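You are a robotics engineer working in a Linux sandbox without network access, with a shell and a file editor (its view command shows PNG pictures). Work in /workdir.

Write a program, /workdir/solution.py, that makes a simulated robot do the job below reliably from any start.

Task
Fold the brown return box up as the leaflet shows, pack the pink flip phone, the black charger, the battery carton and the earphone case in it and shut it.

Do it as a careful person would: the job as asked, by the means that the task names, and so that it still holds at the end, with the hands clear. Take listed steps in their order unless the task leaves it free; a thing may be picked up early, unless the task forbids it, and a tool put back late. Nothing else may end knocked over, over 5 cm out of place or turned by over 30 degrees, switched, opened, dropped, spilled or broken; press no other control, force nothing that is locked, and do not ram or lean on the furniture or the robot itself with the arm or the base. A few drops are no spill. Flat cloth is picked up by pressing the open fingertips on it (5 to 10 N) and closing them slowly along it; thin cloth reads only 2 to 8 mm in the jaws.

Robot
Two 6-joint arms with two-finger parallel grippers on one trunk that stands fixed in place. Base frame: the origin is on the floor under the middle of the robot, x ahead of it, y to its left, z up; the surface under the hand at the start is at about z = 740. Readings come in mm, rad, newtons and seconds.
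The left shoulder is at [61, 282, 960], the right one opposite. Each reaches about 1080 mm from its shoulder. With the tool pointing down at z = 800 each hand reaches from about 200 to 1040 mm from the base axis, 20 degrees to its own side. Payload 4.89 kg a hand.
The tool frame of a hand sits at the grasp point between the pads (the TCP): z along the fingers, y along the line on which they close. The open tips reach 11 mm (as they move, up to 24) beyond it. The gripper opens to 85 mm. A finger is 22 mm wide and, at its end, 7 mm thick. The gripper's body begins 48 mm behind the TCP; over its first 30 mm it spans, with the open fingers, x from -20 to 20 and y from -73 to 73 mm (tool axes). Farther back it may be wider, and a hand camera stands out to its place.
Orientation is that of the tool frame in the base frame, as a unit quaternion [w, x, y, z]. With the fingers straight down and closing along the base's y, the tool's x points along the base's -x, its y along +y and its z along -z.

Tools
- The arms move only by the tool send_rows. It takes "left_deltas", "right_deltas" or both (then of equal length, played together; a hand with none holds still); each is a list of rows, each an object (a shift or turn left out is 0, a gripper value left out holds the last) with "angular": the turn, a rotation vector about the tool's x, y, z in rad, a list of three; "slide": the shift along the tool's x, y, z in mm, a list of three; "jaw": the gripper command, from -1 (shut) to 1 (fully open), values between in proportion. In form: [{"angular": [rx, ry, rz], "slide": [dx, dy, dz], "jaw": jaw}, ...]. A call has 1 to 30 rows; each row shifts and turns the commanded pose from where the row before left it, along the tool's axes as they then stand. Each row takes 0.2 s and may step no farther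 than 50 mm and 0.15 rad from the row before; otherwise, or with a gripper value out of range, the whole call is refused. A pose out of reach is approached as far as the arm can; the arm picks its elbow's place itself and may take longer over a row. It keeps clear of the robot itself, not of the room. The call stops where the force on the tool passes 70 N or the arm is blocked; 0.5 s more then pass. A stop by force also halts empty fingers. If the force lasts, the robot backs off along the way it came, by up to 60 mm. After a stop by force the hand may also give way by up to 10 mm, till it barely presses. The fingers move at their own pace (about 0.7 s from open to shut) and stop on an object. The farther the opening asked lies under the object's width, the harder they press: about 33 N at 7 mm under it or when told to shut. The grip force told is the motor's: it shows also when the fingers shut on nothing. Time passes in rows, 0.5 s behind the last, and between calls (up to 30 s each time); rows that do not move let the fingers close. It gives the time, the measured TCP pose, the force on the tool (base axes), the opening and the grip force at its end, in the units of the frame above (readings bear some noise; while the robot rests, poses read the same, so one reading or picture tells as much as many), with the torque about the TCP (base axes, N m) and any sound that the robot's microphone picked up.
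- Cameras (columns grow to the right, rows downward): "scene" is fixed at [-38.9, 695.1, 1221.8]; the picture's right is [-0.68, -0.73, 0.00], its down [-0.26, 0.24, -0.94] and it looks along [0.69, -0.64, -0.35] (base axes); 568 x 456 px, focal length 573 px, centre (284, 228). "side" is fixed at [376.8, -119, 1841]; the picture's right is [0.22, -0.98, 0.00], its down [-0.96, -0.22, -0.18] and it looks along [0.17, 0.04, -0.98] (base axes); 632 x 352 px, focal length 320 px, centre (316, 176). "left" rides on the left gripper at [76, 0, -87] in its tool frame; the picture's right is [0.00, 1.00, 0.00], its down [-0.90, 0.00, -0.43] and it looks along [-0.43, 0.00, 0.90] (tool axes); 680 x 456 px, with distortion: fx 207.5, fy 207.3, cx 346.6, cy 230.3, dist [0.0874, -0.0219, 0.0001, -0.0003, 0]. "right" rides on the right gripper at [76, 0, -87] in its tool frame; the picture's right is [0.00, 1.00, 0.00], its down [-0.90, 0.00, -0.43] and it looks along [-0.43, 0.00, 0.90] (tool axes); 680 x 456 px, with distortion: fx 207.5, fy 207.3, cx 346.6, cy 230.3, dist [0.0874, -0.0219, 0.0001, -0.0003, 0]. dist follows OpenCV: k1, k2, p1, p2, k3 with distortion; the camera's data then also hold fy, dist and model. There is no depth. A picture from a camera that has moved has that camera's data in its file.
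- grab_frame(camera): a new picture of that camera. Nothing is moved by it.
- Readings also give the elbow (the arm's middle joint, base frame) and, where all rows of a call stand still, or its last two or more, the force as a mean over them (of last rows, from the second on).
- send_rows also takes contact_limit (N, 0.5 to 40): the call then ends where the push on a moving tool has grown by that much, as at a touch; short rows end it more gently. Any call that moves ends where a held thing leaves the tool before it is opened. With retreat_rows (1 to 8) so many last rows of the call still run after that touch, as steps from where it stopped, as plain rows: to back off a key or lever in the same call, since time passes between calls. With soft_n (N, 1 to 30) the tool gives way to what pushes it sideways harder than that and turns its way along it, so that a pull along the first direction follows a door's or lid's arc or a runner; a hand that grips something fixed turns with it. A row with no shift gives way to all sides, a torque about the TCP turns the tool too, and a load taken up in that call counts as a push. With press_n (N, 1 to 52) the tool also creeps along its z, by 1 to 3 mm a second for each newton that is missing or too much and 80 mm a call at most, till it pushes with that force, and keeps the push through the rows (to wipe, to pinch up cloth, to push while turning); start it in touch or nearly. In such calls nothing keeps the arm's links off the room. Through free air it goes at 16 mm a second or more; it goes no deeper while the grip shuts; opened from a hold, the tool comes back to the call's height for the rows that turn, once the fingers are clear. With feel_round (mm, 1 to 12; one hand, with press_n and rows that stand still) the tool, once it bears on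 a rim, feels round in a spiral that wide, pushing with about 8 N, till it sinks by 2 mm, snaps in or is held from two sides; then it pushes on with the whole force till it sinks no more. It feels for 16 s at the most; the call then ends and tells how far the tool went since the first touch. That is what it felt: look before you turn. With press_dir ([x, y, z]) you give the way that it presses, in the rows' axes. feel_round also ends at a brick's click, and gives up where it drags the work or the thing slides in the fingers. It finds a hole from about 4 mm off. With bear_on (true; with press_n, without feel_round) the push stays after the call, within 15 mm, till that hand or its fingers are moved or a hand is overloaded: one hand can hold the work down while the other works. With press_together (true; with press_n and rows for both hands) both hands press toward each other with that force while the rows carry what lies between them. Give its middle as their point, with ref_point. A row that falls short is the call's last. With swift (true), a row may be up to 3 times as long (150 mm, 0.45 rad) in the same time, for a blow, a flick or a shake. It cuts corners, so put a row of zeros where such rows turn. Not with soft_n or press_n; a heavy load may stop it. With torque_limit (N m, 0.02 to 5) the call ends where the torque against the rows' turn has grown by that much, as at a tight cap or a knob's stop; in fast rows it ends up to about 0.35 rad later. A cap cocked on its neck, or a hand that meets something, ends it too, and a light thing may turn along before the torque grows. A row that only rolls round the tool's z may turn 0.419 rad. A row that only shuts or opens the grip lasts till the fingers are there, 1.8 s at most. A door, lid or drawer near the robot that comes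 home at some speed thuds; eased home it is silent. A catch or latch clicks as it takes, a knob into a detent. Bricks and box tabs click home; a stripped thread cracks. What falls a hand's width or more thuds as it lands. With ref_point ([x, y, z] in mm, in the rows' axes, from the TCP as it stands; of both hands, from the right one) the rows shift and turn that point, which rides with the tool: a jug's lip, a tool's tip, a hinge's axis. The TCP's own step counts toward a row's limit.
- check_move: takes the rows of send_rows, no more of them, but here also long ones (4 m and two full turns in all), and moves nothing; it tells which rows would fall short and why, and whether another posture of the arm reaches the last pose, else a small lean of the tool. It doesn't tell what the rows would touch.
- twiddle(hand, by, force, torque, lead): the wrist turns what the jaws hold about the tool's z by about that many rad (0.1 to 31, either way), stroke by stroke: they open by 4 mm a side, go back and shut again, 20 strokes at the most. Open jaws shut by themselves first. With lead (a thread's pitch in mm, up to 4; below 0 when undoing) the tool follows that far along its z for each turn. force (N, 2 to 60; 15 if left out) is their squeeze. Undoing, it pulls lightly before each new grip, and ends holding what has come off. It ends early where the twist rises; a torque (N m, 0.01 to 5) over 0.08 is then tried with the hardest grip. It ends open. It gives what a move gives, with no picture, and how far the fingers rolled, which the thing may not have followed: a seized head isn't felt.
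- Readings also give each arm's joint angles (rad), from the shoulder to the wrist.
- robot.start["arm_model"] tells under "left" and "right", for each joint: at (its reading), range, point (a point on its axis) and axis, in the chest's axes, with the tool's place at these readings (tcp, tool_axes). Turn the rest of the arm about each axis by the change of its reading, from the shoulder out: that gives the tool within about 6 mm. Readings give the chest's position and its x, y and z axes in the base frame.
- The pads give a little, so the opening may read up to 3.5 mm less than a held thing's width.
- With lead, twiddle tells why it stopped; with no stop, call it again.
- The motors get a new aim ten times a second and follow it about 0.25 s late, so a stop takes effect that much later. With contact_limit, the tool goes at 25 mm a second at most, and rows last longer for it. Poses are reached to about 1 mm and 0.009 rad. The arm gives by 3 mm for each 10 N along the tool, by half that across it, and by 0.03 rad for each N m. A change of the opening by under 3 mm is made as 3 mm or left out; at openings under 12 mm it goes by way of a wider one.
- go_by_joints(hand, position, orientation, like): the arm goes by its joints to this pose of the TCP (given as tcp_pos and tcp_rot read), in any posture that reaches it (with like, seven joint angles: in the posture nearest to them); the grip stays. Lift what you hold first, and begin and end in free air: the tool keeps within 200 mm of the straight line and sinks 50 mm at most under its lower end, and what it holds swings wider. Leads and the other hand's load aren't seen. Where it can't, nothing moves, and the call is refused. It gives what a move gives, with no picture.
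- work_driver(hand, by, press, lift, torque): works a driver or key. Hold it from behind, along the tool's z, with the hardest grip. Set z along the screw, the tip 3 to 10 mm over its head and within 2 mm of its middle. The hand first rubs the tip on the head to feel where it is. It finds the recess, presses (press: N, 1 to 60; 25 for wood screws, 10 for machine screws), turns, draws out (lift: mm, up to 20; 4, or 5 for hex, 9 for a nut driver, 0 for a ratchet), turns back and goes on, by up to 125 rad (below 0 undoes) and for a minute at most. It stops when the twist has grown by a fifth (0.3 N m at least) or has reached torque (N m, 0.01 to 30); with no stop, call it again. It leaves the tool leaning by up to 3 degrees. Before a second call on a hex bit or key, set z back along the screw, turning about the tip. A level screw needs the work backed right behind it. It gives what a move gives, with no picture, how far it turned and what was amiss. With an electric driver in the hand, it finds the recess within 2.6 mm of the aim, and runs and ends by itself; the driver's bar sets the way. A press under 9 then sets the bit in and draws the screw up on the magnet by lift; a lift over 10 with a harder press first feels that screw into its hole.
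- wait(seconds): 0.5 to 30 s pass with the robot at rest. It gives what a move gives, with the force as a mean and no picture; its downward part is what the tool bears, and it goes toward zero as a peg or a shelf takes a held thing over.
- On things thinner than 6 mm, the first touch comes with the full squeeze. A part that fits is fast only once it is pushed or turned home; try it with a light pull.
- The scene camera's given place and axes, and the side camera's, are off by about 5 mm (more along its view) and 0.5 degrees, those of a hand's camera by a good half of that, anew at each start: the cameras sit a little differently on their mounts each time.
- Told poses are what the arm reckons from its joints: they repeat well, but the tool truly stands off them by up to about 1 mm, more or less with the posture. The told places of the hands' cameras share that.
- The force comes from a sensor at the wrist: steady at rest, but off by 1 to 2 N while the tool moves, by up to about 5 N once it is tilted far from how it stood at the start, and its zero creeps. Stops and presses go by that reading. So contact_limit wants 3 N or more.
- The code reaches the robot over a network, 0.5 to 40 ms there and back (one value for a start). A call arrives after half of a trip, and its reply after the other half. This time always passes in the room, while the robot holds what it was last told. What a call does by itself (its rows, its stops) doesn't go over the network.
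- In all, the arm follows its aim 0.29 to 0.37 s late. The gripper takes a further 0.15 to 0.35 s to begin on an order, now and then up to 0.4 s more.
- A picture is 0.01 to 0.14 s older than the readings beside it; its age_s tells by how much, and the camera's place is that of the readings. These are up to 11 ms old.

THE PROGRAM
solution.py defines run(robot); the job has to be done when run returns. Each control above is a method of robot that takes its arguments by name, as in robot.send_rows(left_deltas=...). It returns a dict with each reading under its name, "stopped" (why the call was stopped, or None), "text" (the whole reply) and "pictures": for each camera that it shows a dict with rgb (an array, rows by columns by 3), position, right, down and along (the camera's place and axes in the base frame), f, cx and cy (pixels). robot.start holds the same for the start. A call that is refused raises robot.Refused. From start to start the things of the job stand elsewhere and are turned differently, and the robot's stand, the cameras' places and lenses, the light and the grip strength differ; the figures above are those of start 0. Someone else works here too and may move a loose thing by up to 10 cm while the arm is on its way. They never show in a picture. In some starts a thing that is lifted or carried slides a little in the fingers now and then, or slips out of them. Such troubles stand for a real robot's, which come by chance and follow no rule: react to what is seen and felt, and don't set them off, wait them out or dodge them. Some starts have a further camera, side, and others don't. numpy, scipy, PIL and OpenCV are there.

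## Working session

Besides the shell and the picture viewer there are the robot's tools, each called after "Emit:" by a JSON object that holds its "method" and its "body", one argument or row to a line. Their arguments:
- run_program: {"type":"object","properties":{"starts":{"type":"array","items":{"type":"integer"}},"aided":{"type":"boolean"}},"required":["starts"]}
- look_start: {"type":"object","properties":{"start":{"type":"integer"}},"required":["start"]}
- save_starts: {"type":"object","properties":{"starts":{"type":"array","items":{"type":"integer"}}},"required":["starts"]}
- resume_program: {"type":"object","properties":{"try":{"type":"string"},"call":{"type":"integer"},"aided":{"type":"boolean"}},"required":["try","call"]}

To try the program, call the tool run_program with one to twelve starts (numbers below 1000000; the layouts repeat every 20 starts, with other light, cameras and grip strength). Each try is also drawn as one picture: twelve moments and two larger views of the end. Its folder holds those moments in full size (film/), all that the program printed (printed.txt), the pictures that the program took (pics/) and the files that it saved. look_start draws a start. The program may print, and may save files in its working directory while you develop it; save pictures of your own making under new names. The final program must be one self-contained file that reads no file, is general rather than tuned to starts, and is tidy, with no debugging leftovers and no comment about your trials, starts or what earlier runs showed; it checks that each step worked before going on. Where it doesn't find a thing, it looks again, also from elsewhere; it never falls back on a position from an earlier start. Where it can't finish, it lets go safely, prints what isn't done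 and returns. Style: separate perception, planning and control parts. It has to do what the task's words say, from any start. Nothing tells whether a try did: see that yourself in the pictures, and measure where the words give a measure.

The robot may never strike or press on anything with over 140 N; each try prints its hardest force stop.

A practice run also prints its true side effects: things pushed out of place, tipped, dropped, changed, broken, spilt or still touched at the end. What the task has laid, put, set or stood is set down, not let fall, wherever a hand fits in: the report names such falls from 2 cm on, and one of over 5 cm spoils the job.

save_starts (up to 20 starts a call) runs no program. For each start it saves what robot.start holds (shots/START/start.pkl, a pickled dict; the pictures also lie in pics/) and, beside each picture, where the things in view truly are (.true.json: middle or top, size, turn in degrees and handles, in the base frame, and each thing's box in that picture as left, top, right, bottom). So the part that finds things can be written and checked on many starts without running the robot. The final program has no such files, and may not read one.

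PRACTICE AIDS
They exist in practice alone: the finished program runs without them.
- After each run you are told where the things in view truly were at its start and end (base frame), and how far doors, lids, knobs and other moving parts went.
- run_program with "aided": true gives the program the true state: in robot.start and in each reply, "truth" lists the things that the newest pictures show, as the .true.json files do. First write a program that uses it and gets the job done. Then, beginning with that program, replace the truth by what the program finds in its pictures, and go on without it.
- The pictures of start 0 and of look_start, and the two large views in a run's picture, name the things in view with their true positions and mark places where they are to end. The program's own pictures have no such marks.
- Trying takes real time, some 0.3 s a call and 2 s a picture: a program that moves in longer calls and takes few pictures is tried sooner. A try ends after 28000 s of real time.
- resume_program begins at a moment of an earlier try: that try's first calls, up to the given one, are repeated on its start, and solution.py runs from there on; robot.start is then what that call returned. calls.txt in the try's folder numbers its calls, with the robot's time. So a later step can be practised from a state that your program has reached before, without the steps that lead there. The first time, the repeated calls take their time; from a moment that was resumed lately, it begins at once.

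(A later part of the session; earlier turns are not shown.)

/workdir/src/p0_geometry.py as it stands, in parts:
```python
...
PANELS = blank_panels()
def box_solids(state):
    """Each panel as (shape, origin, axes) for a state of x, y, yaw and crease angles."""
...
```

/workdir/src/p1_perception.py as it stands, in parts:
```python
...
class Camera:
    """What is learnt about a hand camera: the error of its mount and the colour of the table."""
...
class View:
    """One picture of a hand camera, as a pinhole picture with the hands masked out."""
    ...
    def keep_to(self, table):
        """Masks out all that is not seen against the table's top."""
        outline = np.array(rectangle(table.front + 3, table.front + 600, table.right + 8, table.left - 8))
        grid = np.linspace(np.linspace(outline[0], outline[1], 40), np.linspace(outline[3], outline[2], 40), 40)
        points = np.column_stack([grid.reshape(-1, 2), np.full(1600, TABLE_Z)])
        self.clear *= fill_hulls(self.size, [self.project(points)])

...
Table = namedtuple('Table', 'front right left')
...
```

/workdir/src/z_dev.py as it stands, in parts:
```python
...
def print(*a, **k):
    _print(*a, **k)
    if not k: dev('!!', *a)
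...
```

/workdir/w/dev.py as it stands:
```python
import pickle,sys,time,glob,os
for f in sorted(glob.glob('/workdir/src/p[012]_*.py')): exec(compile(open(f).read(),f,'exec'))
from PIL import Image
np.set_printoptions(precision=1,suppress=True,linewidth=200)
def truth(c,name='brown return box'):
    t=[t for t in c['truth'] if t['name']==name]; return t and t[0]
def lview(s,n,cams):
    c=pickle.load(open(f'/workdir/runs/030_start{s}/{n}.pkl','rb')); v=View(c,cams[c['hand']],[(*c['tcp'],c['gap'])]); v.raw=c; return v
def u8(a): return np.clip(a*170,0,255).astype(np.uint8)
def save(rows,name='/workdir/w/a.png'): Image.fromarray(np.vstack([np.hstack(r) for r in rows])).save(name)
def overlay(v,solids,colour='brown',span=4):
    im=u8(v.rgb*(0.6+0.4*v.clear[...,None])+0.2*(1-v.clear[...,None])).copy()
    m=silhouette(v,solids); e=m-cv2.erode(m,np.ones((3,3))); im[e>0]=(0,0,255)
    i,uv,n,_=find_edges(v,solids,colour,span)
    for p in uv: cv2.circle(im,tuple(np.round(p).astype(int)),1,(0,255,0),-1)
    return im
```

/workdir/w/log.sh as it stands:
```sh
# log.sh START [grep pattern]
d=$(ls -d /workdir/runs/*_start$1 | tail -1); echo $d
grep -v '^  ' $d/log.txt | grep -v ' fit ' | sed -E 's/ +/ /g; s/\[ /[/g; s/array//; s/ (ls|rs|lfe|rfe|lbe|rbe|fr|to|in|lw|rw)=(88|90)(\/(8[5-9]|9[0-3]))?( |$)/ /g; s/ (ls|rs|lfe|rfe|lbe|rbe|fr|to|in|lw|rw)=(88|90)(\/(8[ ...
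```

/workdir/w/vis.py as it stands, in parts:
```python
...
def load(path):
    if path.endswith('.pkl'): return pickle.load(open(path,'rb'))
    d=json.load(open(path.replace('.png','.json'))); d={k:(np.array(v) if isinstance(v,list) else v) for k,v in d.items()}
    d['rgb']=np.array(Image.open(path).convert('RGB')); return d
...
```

Emit:
{"method": "run_program", "body": {
  "starts": [0,14],
  "aided": true
}}

```text
start 0: the program ran to its end; ended at 595 s after 366 calls; force stops 0; side effects: black charger was let fall 3 cm into its place; picture: runs/031_start0/film.png
truly, at the start (base frame, mm): brown return box middle [544.0, -22.0, 741.0], turned -87.0 degrees; pink flip phone middle [618.0, 161.0, 749.0], turned -96.0 degrees; brown return box inside top [546.0, -22.0, 743.0], turned -87.0 degrees; black charger middle [689.0, 243.0, 751.0], turned 116.0 degrees; battery carton middle [734.0, -253.0, 748.0], turned 64.0 degrees; earphone case middle [453.0, -247.0, 750.0], turned 161.0 degrees; brown return box left back ear middle [627.0, 95.0, 741.0], turned to 0.0 degrees (shut 90.0, open 0.0); leaflet middle [929.0, 236.0, 873.0], turned -86.0 degrees; brown return box left lid wing middle [713.0, 89.0, 741.0], turned to 0.0 degrees (shut 90.0, open 0.0); brown return box left side middle [539.0, 91.0, 741.0], turned to 0.0 degrees (shut 90.0, open 0.0); brown return box right back ear middle [637.0, -131.0, 741.0], turned to 0.0 degrees (shut 90.0, open 0.0); brown return box right lid wing middle [722.0, -117.0, 741.0], turned to 0.0 degrees (shut 90.0, open 0.0); brown return box right side middle [549.0, -135.0, 741.0], turned to 0.0 degrees (shut 90.0, open 0.0); square speaker middle [712.0, -679.0, 777.0], turned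 -90.0 degrees; brown return box left front ear middle [449.0, 87.0, 741.0], turned to -0.0 degrees (shut 90.0, open 0.0); blue pin plug middle [750.0, 559.0, 744.0], turned -90.0 degrees
truly, at the end (base frame, mm): brown return box middle [519.0, -27.0, 741.0], turned -97.0 degrees; pink flip phone middle [507.0, 6.0, 752.0], turned 173.0 degrees; brown return box inside top [521.0, -28.0, 743.0], turned -97.0 degrees; black charger middle [469.0, -52.0, 761.0], turned -6.0 degrees; battery carton middle [734.0, -252.0, 748.0], turned 64.0 degrees; earphone case middle [453.0, -247.0, 750.0], turned 161.0 degrees; blue charging lead middle [656.0, 586.0, 742.0]; ferrite rod middle [584.0, -685.0, 754.0], turned -90.0 degrees; brown return box right lid wing middle [644.0, -131.0, 824.0], turned to 89.1 degrees (shut 90.0, open 0.0); brown return box right side middle [508.0, -119.0, 763.0], turned to 87.9 degrees (shut 90.0, open 0.0); blue pin plug middle [750.0, 559.0, 744.0], turned -90.0 degrees; square speaker middle [712.0, -679.0, 777.0], turned -90.0 degrees; yellow charging lead middle [656.0, 695.0, 742.0]; blue wide plug middle [746.0, 611.0, 744.0], turned -90.0 degrees; brown return box right back ear middle [573.0, -103.0, 764.0], turned to 90.9 degrees (shut 90.0, open 0.0); brown return box right front ear middle [447.0, -84.0, 764.0], turned to 86.7 degrees (shut 90.0, open 0.0)
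truly, parts that move: brown return box left back ear turns from 90 (shut) to 0 (open) degrees: 0 at the start, -57.8 to 169.2 on the way, 90.8 at the end; brown return box left lid wing turns from 90 (shut) to 0 (open) degrees: 0 at the start, 0 to 157.5 on the way, 89.8 at the end; brown return box left side turns from 90 (shut) to 0 (open) degrees: 0 at the start, 0 to 154.4 on the way, 87.8 at the end; brown return box right back ear turns from 90 (shut) to 0 (open) degrees: 0 at the start, -55 to 169.1 on the way, 90.9 at the end; brown return box right lid wing turns from 90 (shut) to 0 (open) degrees: 0 at the start, 0 to 155 on the way, 89.1 at the end; brown return box right side turns from 90 (shut) to 0 (open) degrees: 0 at the start, 0 to 153.7 on the way, 87.9 at the end; brown return box left front ear turns from 90 (shut) to 0 (open) degrees: -0 at the start, -57.8 to 169.2 on the way, 90.8 at the end; brown return box right front ear turns from 90 (shut) to 0 (open) degrees: -0 at the start, -55 to 169.9 on the way, 86.7 at the end
raise the left side: a move was stopped: stopped in row 4 (right hand): the held thing left the tool; the commanded pose is now the measured one
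raise the right side: a move was stopped: stopped in row 4 (left hand): the held thing left the tool; the commanded pose is now the measured one
fold in the right front ear: a move was stopped: stopped in row 4 (left hand): the held thing left the tool; the commanded pose is now the measured one
fold in the right back ear: a move was stopped: stopped in row 4 (left hand): the held thing left the tool; the commanded pose is now the measured one
fold in the left back ear: a move was stopped: stopped in row 4 (right hand): the held thing left the tool; the commanded pose is now the measured one
fold in the left front ear: a move was stopped: stopped in row 4 (right hand): the held thing left the tool; the commanded pose is now the measured one
stand up and lock the front wall: a move was stopped: stopped in row 5 (left hand): the held thing left the tool; the commanded pose is now the measured one
stand up and lock the front wall: a move was stopped: stopped in row 3 (left hand): the held thing left the tool; the commanded pose is now the measured one
raise the left wing: the box is not where it was
raise the left wing: a move was stopped: stopped in row 4 (right hand): the held thing left the tool; the commanded pose is now the measured one
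raise the right wing: a move was stopped: stopped in row 4 (left hand): the held thing left the tool; the commanded pose is now the measured one
raise the flap: a move was stopped: stopped in row 4 (left hand): the held thing left the tool; the commanded pose is now the measured one
raise the back wall: a move was stopped: stopped in row 3 (left hand): the held thing left the tool; the commanded pose is now the measured one
pack the black charger: something lies under the black charger
pack the black charger: the box is not in sight
pack the black charger: the box is not in sight
pack the black charger: the box is not in sight
Not done: pack the black charger; pack the battery carton; pack the earphone case; shut the lid
366 calls 595 s

start 14: the program ran to its end; ended at 874 s after 531 calls; force stops 0; side effects: none; picture: runs/031_start14/film.png
truly, at the start (base frame, mm): brown return box middle [597.0, 68.0, 741.0], turned 127.0 degrees; pink flip phone middle [603.0, 283.0, 749.0], turned -178.0 degrees; brown return box inside top [596.0, 67.0, 743.0], turned 127.0 degrees; black charger middle [830.0, 92.0, 751.0], turned 113.0 degrees; battery carton middle [618.0, -201.0, 748.0], turned 89.0 degrees; earphone case middle [858.0, -187.0, 750.0], turned -17.0 degrees; brown return box right front ear middle [602.0, 213.0, 741.0], turned to -0.0 degrees (shut 90.0, open 0.0); brown return box right side middle [530.0, 159.0, 741.0], turned to 0.0 degrees (shut 90.0, open 0.0); brown return box front wall middle [668.0, 121.0, 741.0], turned to -0.0 degrees (shut 90.0, open 0.0); brown return box wall top middle [688.0, 136.0, 741.0], turned to -0.0 degrees (shut 90.0, open 0.0); brown return box inner wall middle [708.0, 151.0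, 741.0], turned to -0.0 degrees (shut 90.0, open 0.0); brown return box right back ear middle [460.0, 107.0, 741.0], turned to 0.0 degrees (shut 90.0, open 0.0); brown return box back wall middle [527.0, 16.0, 741.0], turned to -0.0 degrees (shut 90.0, open 0.0); brown return box left lid wing middle [519.0, -118.0, 741.0], turned to 0.0 degrees (shut 90.0, open 0.0); brown return box right lid wing middle [396.0, 47.0, 741.0], turned to 0.0 degrees (shut 90.0, open 0.0); brown return box left back ear middle [595.0, -74.0, 741.0], turned to 0.0 degrees (shut 90.0, open 0.0)
truly, at the end (base frame, mm): brown return box middle [559.0, 66.0, 741.0], turned -92.0 degrees; pink flip phone middle [541.0, 99.0, 752.0], turned 177.0 degrees; brown return box inside top [560.0, 66.0, 743.0], turned -92.0 degrees; black charger middle [499.0, 51.0, 779.0], turned 26.0 degrees; battery carton middle [627.0, -227.0, 748.0], turned 89.0 degrees; earphone case middle [858.0, -187.0, 750.0], turned -17.0 degrees; brown return box left side middle [562.0, 158.0, 763.0], turned to 87.8 degrees (shut 90.0, open 0.0); brown return box left front ear middle [499.0, 134.0, 764.0], turned to 91.6 degrees (shut 90.0, open 0.0); blue charging lead middle [706.0, 585.0, 742.0]; ferrite rod middle [634.0, -685.0, 754.0], turned -90.0 degrees; brown return box left lid wing middle [690.0, 147.0, 830.0], turned to 90.2 degrees (shut 90.0, open 0.0); brown return box left back ear middle [624.0, 131.0, 764.0], turned to 90.8 degrees (shut 90.0, open 0.0); brown return box inner wall middle [458.0, 70.0, 789.0], turned to 23.4 degrees (shut 90.0, open 0.0); brown return box wall top middle [453.0, 70.0, 765.0], turned to 53.8 degrees (shut 90.0, open 0.0); blue pin plug middle [800.0, 559.0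, 744.0], turned -90.0 degrees; square speaker middle [761.0, -679.0, 777.0], turned -90.0 degrees
truly, parts that move: brown return box right front ear turns from 90 (shut) to 0 (open) degrees: -0 at the start, -45.7 to 170 on the way, 93.3 at the end; brown return box right side turns from 90 (shut) to 0 (open) degrees: 0 at the start, 0 to 150.7 on the way, 90.6 at the end; brown return box front wall turns from 90 (shut) to 0 (open) degrees: -0 at the start, -0 to 90.7 on the way, 27.6 at the end; brown return box wall top turns from 90 (shut) to 0 (open) degrees: -0 at the start, -0.8 to 98.5 on the way, 53.8 at the end; brown return box inner wall turns from 90 (shut) to 0 (open) degrees: -0 at the start, -1.5 to 52.6 on the way, 23.4 at the end; brown return box right back ear turns from 90 (shut) to 0 (open) degrees: 0 at the start, -45.6 to 168.5 on the way, 90.7 at the end; brown return box back wall turns from 90 (shut) to 0 (open) degrees: -0 at the start, -0.1 to 41.8 on the way, 41.8 at the end; brown return box left lid wing turns from 90 (shut) to 0 (open) degrees: 0 at the start, 0 to 155.1 on the way, 90.2 at the end
 pose is now the measured one
raise the left side: a move was stopped: stopped in row 4 (right hand): the held thing left the tool; the commanded pose is now the measured one
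fold in the right front ear: a move was stopped: stopped in row 4 (left hand): the held thing left the tool; the commanded pose is now the measured one
fold in the right back ear: a move was stopped: stopped in row 4 (left hand): the held thing left the tool; the commanded pose is now the measured one
fold in the left back ear: a move was stopped: stopped in row 4 (right hand): the held thing left the tool; the commanded pose is now the measured one
fold in the left front ear: a move was stopped: stopped in row 4 (right hand): the held thing left the tool; the commanded pose is now the measured one
stand up and lock the front wall: a move was stopped: stopped in row 5 (left hand): the held thing left the tool; the commanded pose is now the measured one
raise the left wing: the box is not where it was
raise the left wing: the box is not where it was
raise the left wing: a move was stopped: stopped in row 4 (right hand): the held thing left the tool; the commanded pose is now the measured one
raise the right wing: a move was stopped: stopped in row 4 (left hand): the held thing left the tool; the commanded pose is now the measured one
raise the right wing: a move was stopped: stopped in row 4 (left hand): the held thing left the tool; the commanded pose is now the measured one
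raise the right wing: a move was stopped: stopped in row 4 (left hand): the held thing left the tool; the commanded pose is now the measured one
raise the flap: a move was stopped: stopped in row 4 (left hand): the held thing left the tool; the commanded pose is now the measured one
raise the flap: a move was stopped: stopped in row 4 (left hand): the held thing left the tool; the commanded pose is now the measured one
raise the back wall: the holding hand found nothing to press on
raise the back wall: the box is not where it was
raise the back wall: a move was stopped: stopped in row 3 (left hand): the held thing left the tool; the commanded pose is now the measured one
pack the black charger: something lies under the black charger
pack the black charger: the black charger is not in sight
pack the black charger: the black charger is not in sight
pack the black charger: the black charger is not in sight
Not done: pack the black charger; pack the battery carton; pack the earphone case; shut the lid
531 calls 874 s
```

```bash
cd /workdir; bash w/log.sh 0 | sed 's/a move was stopped: stopped in row/STOP/; s/; the commanded.*//' | cut -c1-130
```

```text
/workdir/runs/031_start0
[0 0s] == find the box and the things
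[15 13s] find_everything [544.2 -22.3 -87.5] ('err', ([0.2, -0.3, -0.5]))
[15 13s] == raise the left side
[24 28s] grip pink flip phone 44.0 32.6
[26 32s] down pink flip phone -0.3 [-0.5 -0.2 0.6]
[31 36s] inspect [544.5 -22.6 -87.5] ('err', ([0.5, -0.6, -0.5]))
[37 44s] confirm_box [544.7 -22.2 -87.5] ('err', ([0.7, -0.2, -0.5]))
[40 50s] edge -0.3 [-15.1 -0.4 4.2]
[49 67s] inspect [544.7 -22.2 -87.5] ('err', ([-0.3, 1.8, 0.5])) ls=0/87 lfe=0/-27 lbe=0/-27
[49 67s] !! raise the left side: STOP 4 (right hand): the held thing left the tool
[54 73s] inspect [544.9 -24.7 -87.6] ('err', ([-0.1, -0.7, 0.4])) lfe=0/-27 lbe=0/-27
[54 73s] == raise the right side
[57 78s] confirm_box [545.3 -24.3 -87.6] ('err', ([0.3, -0.3, 0.4])) lfe=0/-27 lbe=0/-27
[65 88s] inspect [506.9 -26.5 -90. ] ('err', ([-0.1, -0.5, 0. ])) lfe=0/-27 lbe=0/-27
[71 96s] confirm_box [507.3 -26.3 -90. ] ('err', ([0.3, -0.3, 0. ])) lfe=0/-27 lbe=0/-27
[74 101s] edge -0.3 [14.9 0.4 1.8]
[83 118s] inspect [507.3 -26.3 -90. ] ('err', ([-0.7, -1.3, 0. ])) lfe=0/-27 lbe=0/-27 rs=0/87 rfe=0/-26 rbe=0/-26
[83 118s] !! raise the right side: STOP 4 (left hand): the held thing left the tool
[88 124s] inspect [508. -25.8 -90. ] ('err', ([-0. , -0.8, -0. ])) lfe=0/-27 lbe=0/-27 rfe=0/-26 rbe=0/-26
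[88 124s] == fold in the right front ear
[94 132s] confirm_box [509.6 -25.9 -90. ] ('err', ([1.6, -0.9, 0. ])) lfe=0/-27 lbe=0/-27 rfe=0/-26 rbe=0/-26
[100 146s] inspect [509.6 -25.9 -90. ] ('err', ([1.6, -0.9, 0. ])) lfe=0/-27 lbe=0/-27 rfe=0/92 rbe=0/-26
[100 146s] !! fold in the right front ear: STOP 4 (left hand): the held thing left the tool
[104 151s] inspect [509.1 -26. -89.8] ('err', ([1.1, -1. , 0.2])) lfe=0/-27 lbe=0/-27 rbe=0/-26
[104 151s] == fold in the right back ear
[110 159s] confirm_box [507.3 -25.5 -90.2] ('err', ([-0.7, -0.5, -0.2])) lfe=0/-27 lbe=0/-27 rbe=0/-26
[116 173s] inspect [507.3 -25.5 -90.2] ('err', ([-0.7, -0.5, -0.2])) lfe=0/-27 lbe=0/-27 rbe=0/91
[116 173s] !! fold in the right back ear: STOP 4 (left hand): the held thing left the tool
[120 178s] inspect [507.4 -24.8 -90.1] ('err', ([-0.6, 0.2, -0.1])) lfe=0/-27 lbe=0/-27 
[120 178s] == fold in the left back ear
[126 186s] confirm_box [508.5 -24.1 -90.2] ('err', ([0.5, 0.9, -0.2])) lfe=0/-27 lbe=0/-27 
[132 200s] inspect [508.5 -24.1 -90.2] ('err', ([0.5, 0.9, -0.2])) lfe=0/-27 lbe=0/91 
[132 200s] !! fold in the left back ear: STOP 4 (right hand): the held thing left the tool
[136 204s] inspect [507.4 -25.1 -90. ] ('err', ([-0.6, -0.1, -0. ])) lfe=0/-27 rbe=88/91
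[136 204s] == fold in the left front ear
[142 212s] confirm_box [509.1 -23.8 -90.2] ('err', ([1.1, 1.2, -0.2])) lfe=0/-27 rbe=88/91
[148 227s] inspect [509.1 -23.8 -90.2] ('err', ([1.1, 1.2, -0.2])) lfe=0/91 rbe=88/91
[148 227s] !! fold in the left front ear: STOP 4 (right hand): the held thing left the tool
[152 231s] inspect [509.9 -24.5 -90.1] ('err', ([1.9, 0.5, -0.1])) rs=88/87 
[152 231s] == stand up and lock the front wall
[158 240s] confirm_box [509.7 -24.7 -90.2] ('err', ([1.7, 0.3, -0.2])) rs=88/87 
[161 245s] edge -0.9 [-1. -11.6 1.6]
[168 263s] confirm_box [513. -24.7 -90.4] ('err', ([1. , 0.3, -0.4])) fr=48/50 to=45/33 rs=88/87 
[174 273s] !! stand up and lock the front wall: STOP 5 (left hand): the held thing left the tool
[179 281s] inspect [512.6 -23. -91.2] ('err', ([0.6, 1. , -0.2])) fr=52/52 to=50/55 in=45/25 rs=88/88 
[185 291s] confirm_box [510.4 -23.3 -91.2] ('err', ([-1.6, 0.7, -0.2])) fr=52/52 to=50/55 in=45/25 rs=88/88 
[195 314s] confirm_box [513.7 -23.5 -91.2] ('err', ([0.7, 0.5, -0.2])) fr=48/52 to=45/54 in=45/25 rs=88/88 
[207 337s] roll gap 47.6
[209 345s] !! stand up and lock the front wall: STOP 3 (left hand): the held thing left the tool
[214 352s] inspect [490.2 -21.1 -91.3] ('err', ([-25.8, 2.9, -0.3])) fr=90/52 to=90/55 in=90/42 rs=88/88 
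[214 352s] == raise the left wing
[220 360s] confirm_box [515.4 -24.4 -90.9] ('err', ([-0.6, -0.4, 0.1])) fr=90/52 to=90/55 in=90/42 rs=88/88 
[220 360s] !! raise the left wing: the box is not where it was
[226 368s] inspect [515.8 -23.9 -91.1] ('err', ([0.8, 0.1, -0.1])) fr=90/52 to=90/55 in=90/42 rs=88/88 
[232 376s] confirm_box [515. -23.8 -91. ] ('err', ([-0. , 0.2, -0. ])) fr=90/52 to=90/55 in=90/42 rs=88/88 
[235 381s] edge -0.5 [-9.8 -1.1 2.7]
[244 398s] inspect [515. -23.8 -91. ] ('err', ([-1. , 0.2, 1. ])) fr=90/52 to=90/55 in=90/42 lw=0/90 
[244 398s] !! raise the left wing: STOP 4 (right hand): the held thing left the tool
[249 404s] inspect [516.8 -24. -91.5] ('err', ([0.8, 0. , 0.5])) fr=90/52 to=90/55 in=90/42 lw=90/90 
[249 404s] == raise the right wing
[255 412s] confirm_box [517.6 -23.2 -92.1] ('err', ([1.6, 0.8, -0.1])) fr=90/52 to=90/55 in=90/42 lw=90/90 
[258 417s] edge -1.7 [10.4 -0.3 1. ]
[267 434s] inspect [517.6 -23.2 -92.1] ('err', ([0.6, -0.2, -1.1])) fr=90/52 to=90/55 in=90/42 lw=90/90 rw=0/89
[267 434s] !! raise the right wing: STOP 4 (left hand): the held thing left the tool
[272 440s] inspect [517.1 -23.4 -91.5] ('err', ([0.1, -0.4, -0.5])) fr=90/52 to=90/55 in=90/42 lw=90/90 rw=90/89
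[272 440s] == raise the flap
[278 450s] confirm_box [516.3 -24.2 -91.2] ('err', ([-0.7, -1.2, -0.2])) fr=90/52 to=90/55 in=90/42 lw=90/90 rw=90/89
[281 456s] edge -0.5 [2.9 11.9 -1. ]
[285 468s] inspect [516.3 -24.2 -91.2] ('err', ([1.3, -3.2, 0.8])) fr=90/52 to=90/55 in=90/42 fl=0/45 lw=90/90 rw=90/89
[285 468s] !! raise the flap: STOP 4 (left hand): the held thing left the tool
[291 477s] inspect [515.3 -21.1 -92.4] ('err', ([0.3, -0.1, -0.4])) fr=90/52 to=90/55 in=90/42 fl=45/45 lw=90/90 rw=90/89
[291 477s] == raise the back wall
[297 484s] confirm_box [515.8 -21.9 -92.4] ('err', ([0.8, -0.9, -0.4])) fr=90/43 in=90/32 fl=45/45 lw=90/90 rw=90/89
[309 512s] !! raise the back wall: STOP 3 (left hand): the held thing left the tool
[314 516s] inspect [525.2 -26. -95.3] ('err', ([1.2, 0. , -0.3])) fr=90/42 to=90/55 in=90/42 ba=42/41 li=5/0 fl=45/44 lw=90/90 rw=
[314 516s] == pack the pink flip phone
[323 530s] grip pink flip phone 44.0 32.7
[325 537s] inhand [6.2 0.7 359.8]
[327 541s] down pink flip phone 4.5 [0.7 -0.5 0.8]
[332 548s] inspect [523.5 -25.9 -95.2] ('err', ([1.5, -0.9, -0.2])) fr=90/42 to=90/55 in=90/42 ba=42/41 li=5/0 fl=45/44 lw=90/90 r
[332 548s] == pack the black charger
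[341 561s] grip black charger 36.0 32.1
[344 570s] inhand None
[346 573s] down black charger 37.5 [0.1 -0.3 2.7]
[346 573s] !! pack the black charger: something lies under the black charger
[353 581s] inspect [498.8 2.9 -95.4] ('err', ([-20.2, 29.9, 1.6])) fr=90/42 to=90/55 in=90/42 ba=42/41 li=5/-0 fl=45/44 lw=90/90 r
[353 581s] !! pack the black charger: the box is not in sight
[358 585s] inspect [498.8 2.9 -95.4] ('err', ([-20.2, 29.9, 1.6])) fr=90/42 to=90/55 in=90/42 ba=42/41 li=5/-0 fl=45/44 lw=90/90 r
[358 585s] !! pack the black charger: the box is not in sight
[363 590s] inspect [498.8 2.9 -95.4] ('err', ([-20.2, 29.9, 1.6])) fr=90/42 to=90/55 in=90/42 ba=42/41 li=5/-0 fl=45/44 lw=90/90 r
[363 590s] !! pack the black charger: the box is not in sight
[366 595s] !! Not done: pack the black charger; pack the battery carton; pack the earphone case; shut the lid
```

View /workdir/runs/031_start0/film.png

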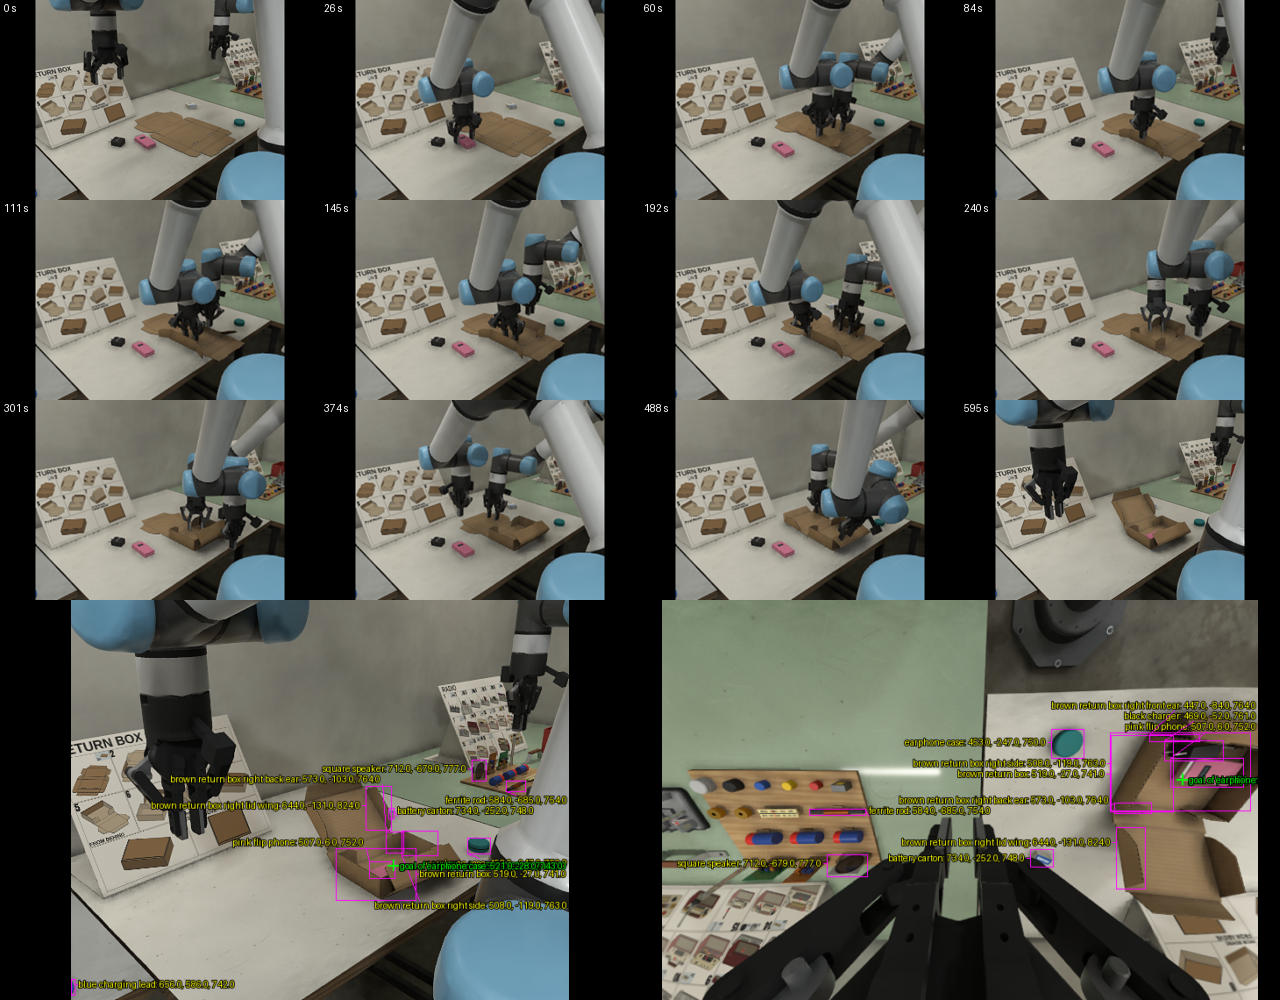

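```bash
cd /workdir; sed -n '/#16[6-9] /p;/#17[0-8] /p;/#4[6-9] /p;/#5[01] /p' runs/031_start0/log.txt | cut -c1-120; grep -E '^\[(21[0-4]|17[5-9]|49|54|100|104|152|249|314|332) .* fit ' runs/031_start0/log.txt | cut -c1-140; ls runs/031_start0/v02[01]*.pkl
cat >> w/dev.py <<'E'
def dev(*a):
    if VERB: print(*a)
VERB=False
def short(n): return ''.join(w[0] for w in n.split()) if ' ' in n else n[:2]
TN = {'front': 'front wall', 'top': 'wall top', 'inner': 'inner wall', 'back': 'back wall', 'flap': 'lid flap', 'left wing': 'left lid wing', 'right wing': 'right lid wing'}
def rview(run,n,keep=True):
    d=pickle.load(open(f'/workdir/runs/{run}/v{n:04d}.pkl','rb')); p=d['pic']; p['rgb']=cv2.imdecode(p['rgb'],1)
    c=Camera(); c.mount,c.white=d['mount'],d['white']; v=View(p,c,d['hands']); v.d=d
    if d['table'] and keep: v.keep_to(Table(*d['table']))
    return v
def tstate(v):
    T=v.d['truth']; t=T['brown return box']; st=dict(x=t['centre'][0],y=t['centre'][1],yaw=t['yaw'])
    for n in PANELS: st[n]=T.get('brown return box '+TN.get(n,n),{}).get('now',0)
    return st
E
cat > w/v1.py <<'E'
exec(open('/workdir/w/dev.py').read())
run=sys.argv[1]; ims=[]
for n in sys.argv[2:]:
    v=rview(run,int(n.rstrip('t'))); ims.append(overlay(v,box_solids(tstate(v) if n.endswith('t') else v.d['box'])))
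save([ims[i:i+2] for i in range(0,len(ims),2)])
E
python3 w/v1.py 031_start0 213t 214t 331t 332t
```

```text
   #46 send l:[-1.1  4.3  5.5] g0.0 r:[-2.8 -6.6 24.7] g42.0  
   #47 send l:[-0.2  2.2  4.7] g0.0 r:[-2.6 -6.2 24.6] g42.0  
   #48 send l:[ 0.5 -1.  -0.2] g0.0 r:[-2.4 -6.  24.9] g42.0  
   #49 send l:[-0.1 -1.3  0. ] g0.0 r:[-0.2  0.2 -0.8] g40.0 stopped in row 4 (right hand): the held thing left the tool
   #50 send l:[ 0.  -1.3 -0.1] g16.0 r:[ 0.2  0.1 -1. ] g40.0  
   #51 send l:[ 0.2 -1.3 -0.2] g16.0 r:[ 0.2  0.1 -1. ] g40.0  
   #166 send l:[ 0.  -0.8  0.3] g52.8 r:[ 1.1 -1.1 26. ] g42.0  
   #169 send l:[-0.3 -0.4  0.3] g52.8 r:[ 0.9 -0.6 26. ] g42.0  
   #170 send l:[-2.5 -0.3 -0.2] g52.8 r:[ 1.1 -0.5 25.7] g42.0  
   #171 send l:[-2.1 -0.4  3.9] g53.6 r:[ 0.9 -0.7 25.7] g42.0  
   #172 send l:[-1.9  0.2  4.6] g38.8 r:[ 1.1 -0.7 25.8] g42.0  
   #173 send l:[ 0.5 -1.5  6.4] g34.8 r:[ 1.2 -0.7 25.5] g42.0  
   #174 send l:[-0.8 -0.1  2.3] g28.0 r:[1.5 0.4 2.1] g40.0 stopped in row 5 (left hand): the held thing left the tool; 
   #175 send l:[-0.2 -0.7 -0.3] g26.4 r:[ 1.3 -0.9  3.1] g40.0  
   #176 send l:[ 0.  -0.6 -0.6] g26.4 r:[ 1.3  0.6 -1.7] g40.0  
   #177 send l:[-0.1 -0.9 -0.2] g0.0 r:[-0.1 -0.6 -1.1] g0.0  
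[54 73s]    fit 0.86 269 [0.5 0.3 0.1] ls=87
[54 73s]    fit 0.87 265 [0.5 0.3 0.1] ls=87
[104 151s]    fit 0.76 172 [0.7 0.4 0.2] ls=87 rs=88 rfe=90
[104 151s]    fit 0.77 173 [0.7 0.4 0.2] ls=87 rs=88 rfe=90
[152 231s]    fit 0.92 265 [0.5 0.3 0.1] ls=89 lfe=89 lbe=88 rs=86 rfe=90 rbe=88
[152 231s]    fit 0.92 266 [0.5 0.3 0.1] ls=89 lfe=89 lbe=88 rs=86 rfe=90 rbe=88
[179 281s]    fit 0.58 161 [0.7 0.9 0.3] fr=90 ls=89 lfe=88 lbe=89 rs=88 rfe=88 rbe=89
[179 281s]    fit 0.67 213 [2.7 0.5 0.2] fr=89 ls=92 lfe=88 lbe=88 rs=86 rfe=88 rbe=88
[179 281s]    fit 0.92 316 [0.7 0.4 0.1] fr=53 ls=90 lfe=88 lbe=89 rs=87 rfe=88 rbe=89
[214 352s]    fit 0.58 169 [0.8 0.8 0.2] fr=90 ls=90 lfe=88 lbe=89 rs=87 rfe=88 rbe=89
[214 352s]    fit 0.78 351 [0.3 0.5 0.1] fr=93 ls=92 lfe=89 lbe=88 rs=86 rfe=89 rbe=88
[214 352s]    fit 0.69 205 [1.7 0.5 0.2] fr=91 ls=92 lfe=88 lbe=88 rs=85 rfe=88 rbe=88
[214 352s]    fit 0.75 326 [0.4 0.6 0.1] fr=93 ls=85 lfe=89 lbe=88 rs=91 rfe=89 rbe=88
[249 404s]    fit 0.99 387 [0.4 0.4 0.2] fr=90 ls=88 lfe=88 lbe=88 lw=92 rs=88 rfe=88 rbe=88
[249 404s]    fit 0.99 388 [0.4 0.4 0.2] fr=90 ls=88 lfe=88 lbe=88 lw=92 rs=88 rfe=88 rbe=88
[314 516s]    fit 0.78 292 [0.5 0.4 0.2] fr=94 ba=40 li=2 fl=44 ls=90 lfe=87 lbe=88 lw=90 rs=87 rfe=89 rbe=88 rw=89
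[314 516s]    fit 0.76 259 [0.5 0.5 0.2] fr=93 ba=40 li=2 fl=44 ls=89 lfe=87 lbe=88 lw=90 rs=88 rfe=88 rbe=88 rw=89
[332 548s]    fit 0.72 275 [0.6 0.6 0.2] fr=93 ba=40 li=2 fl=44 ls=89 lfe=88 lbe=88 lw=91 rs=89 rfe=88 rbe=88 rw=90
[332 548s]    fit 0.72 273 [0.6 0.6 0.2] fr=94 ba=40 li=2 fl=44 ls=89 lfe=88 lbe=88 lw=90 rs=89 rfe=88 rbe=88 rw=90
runs/031_start0/v0213.pkl
runs/031_start0/v0214.pkl
runs/031_start0/v0219.pkl
```

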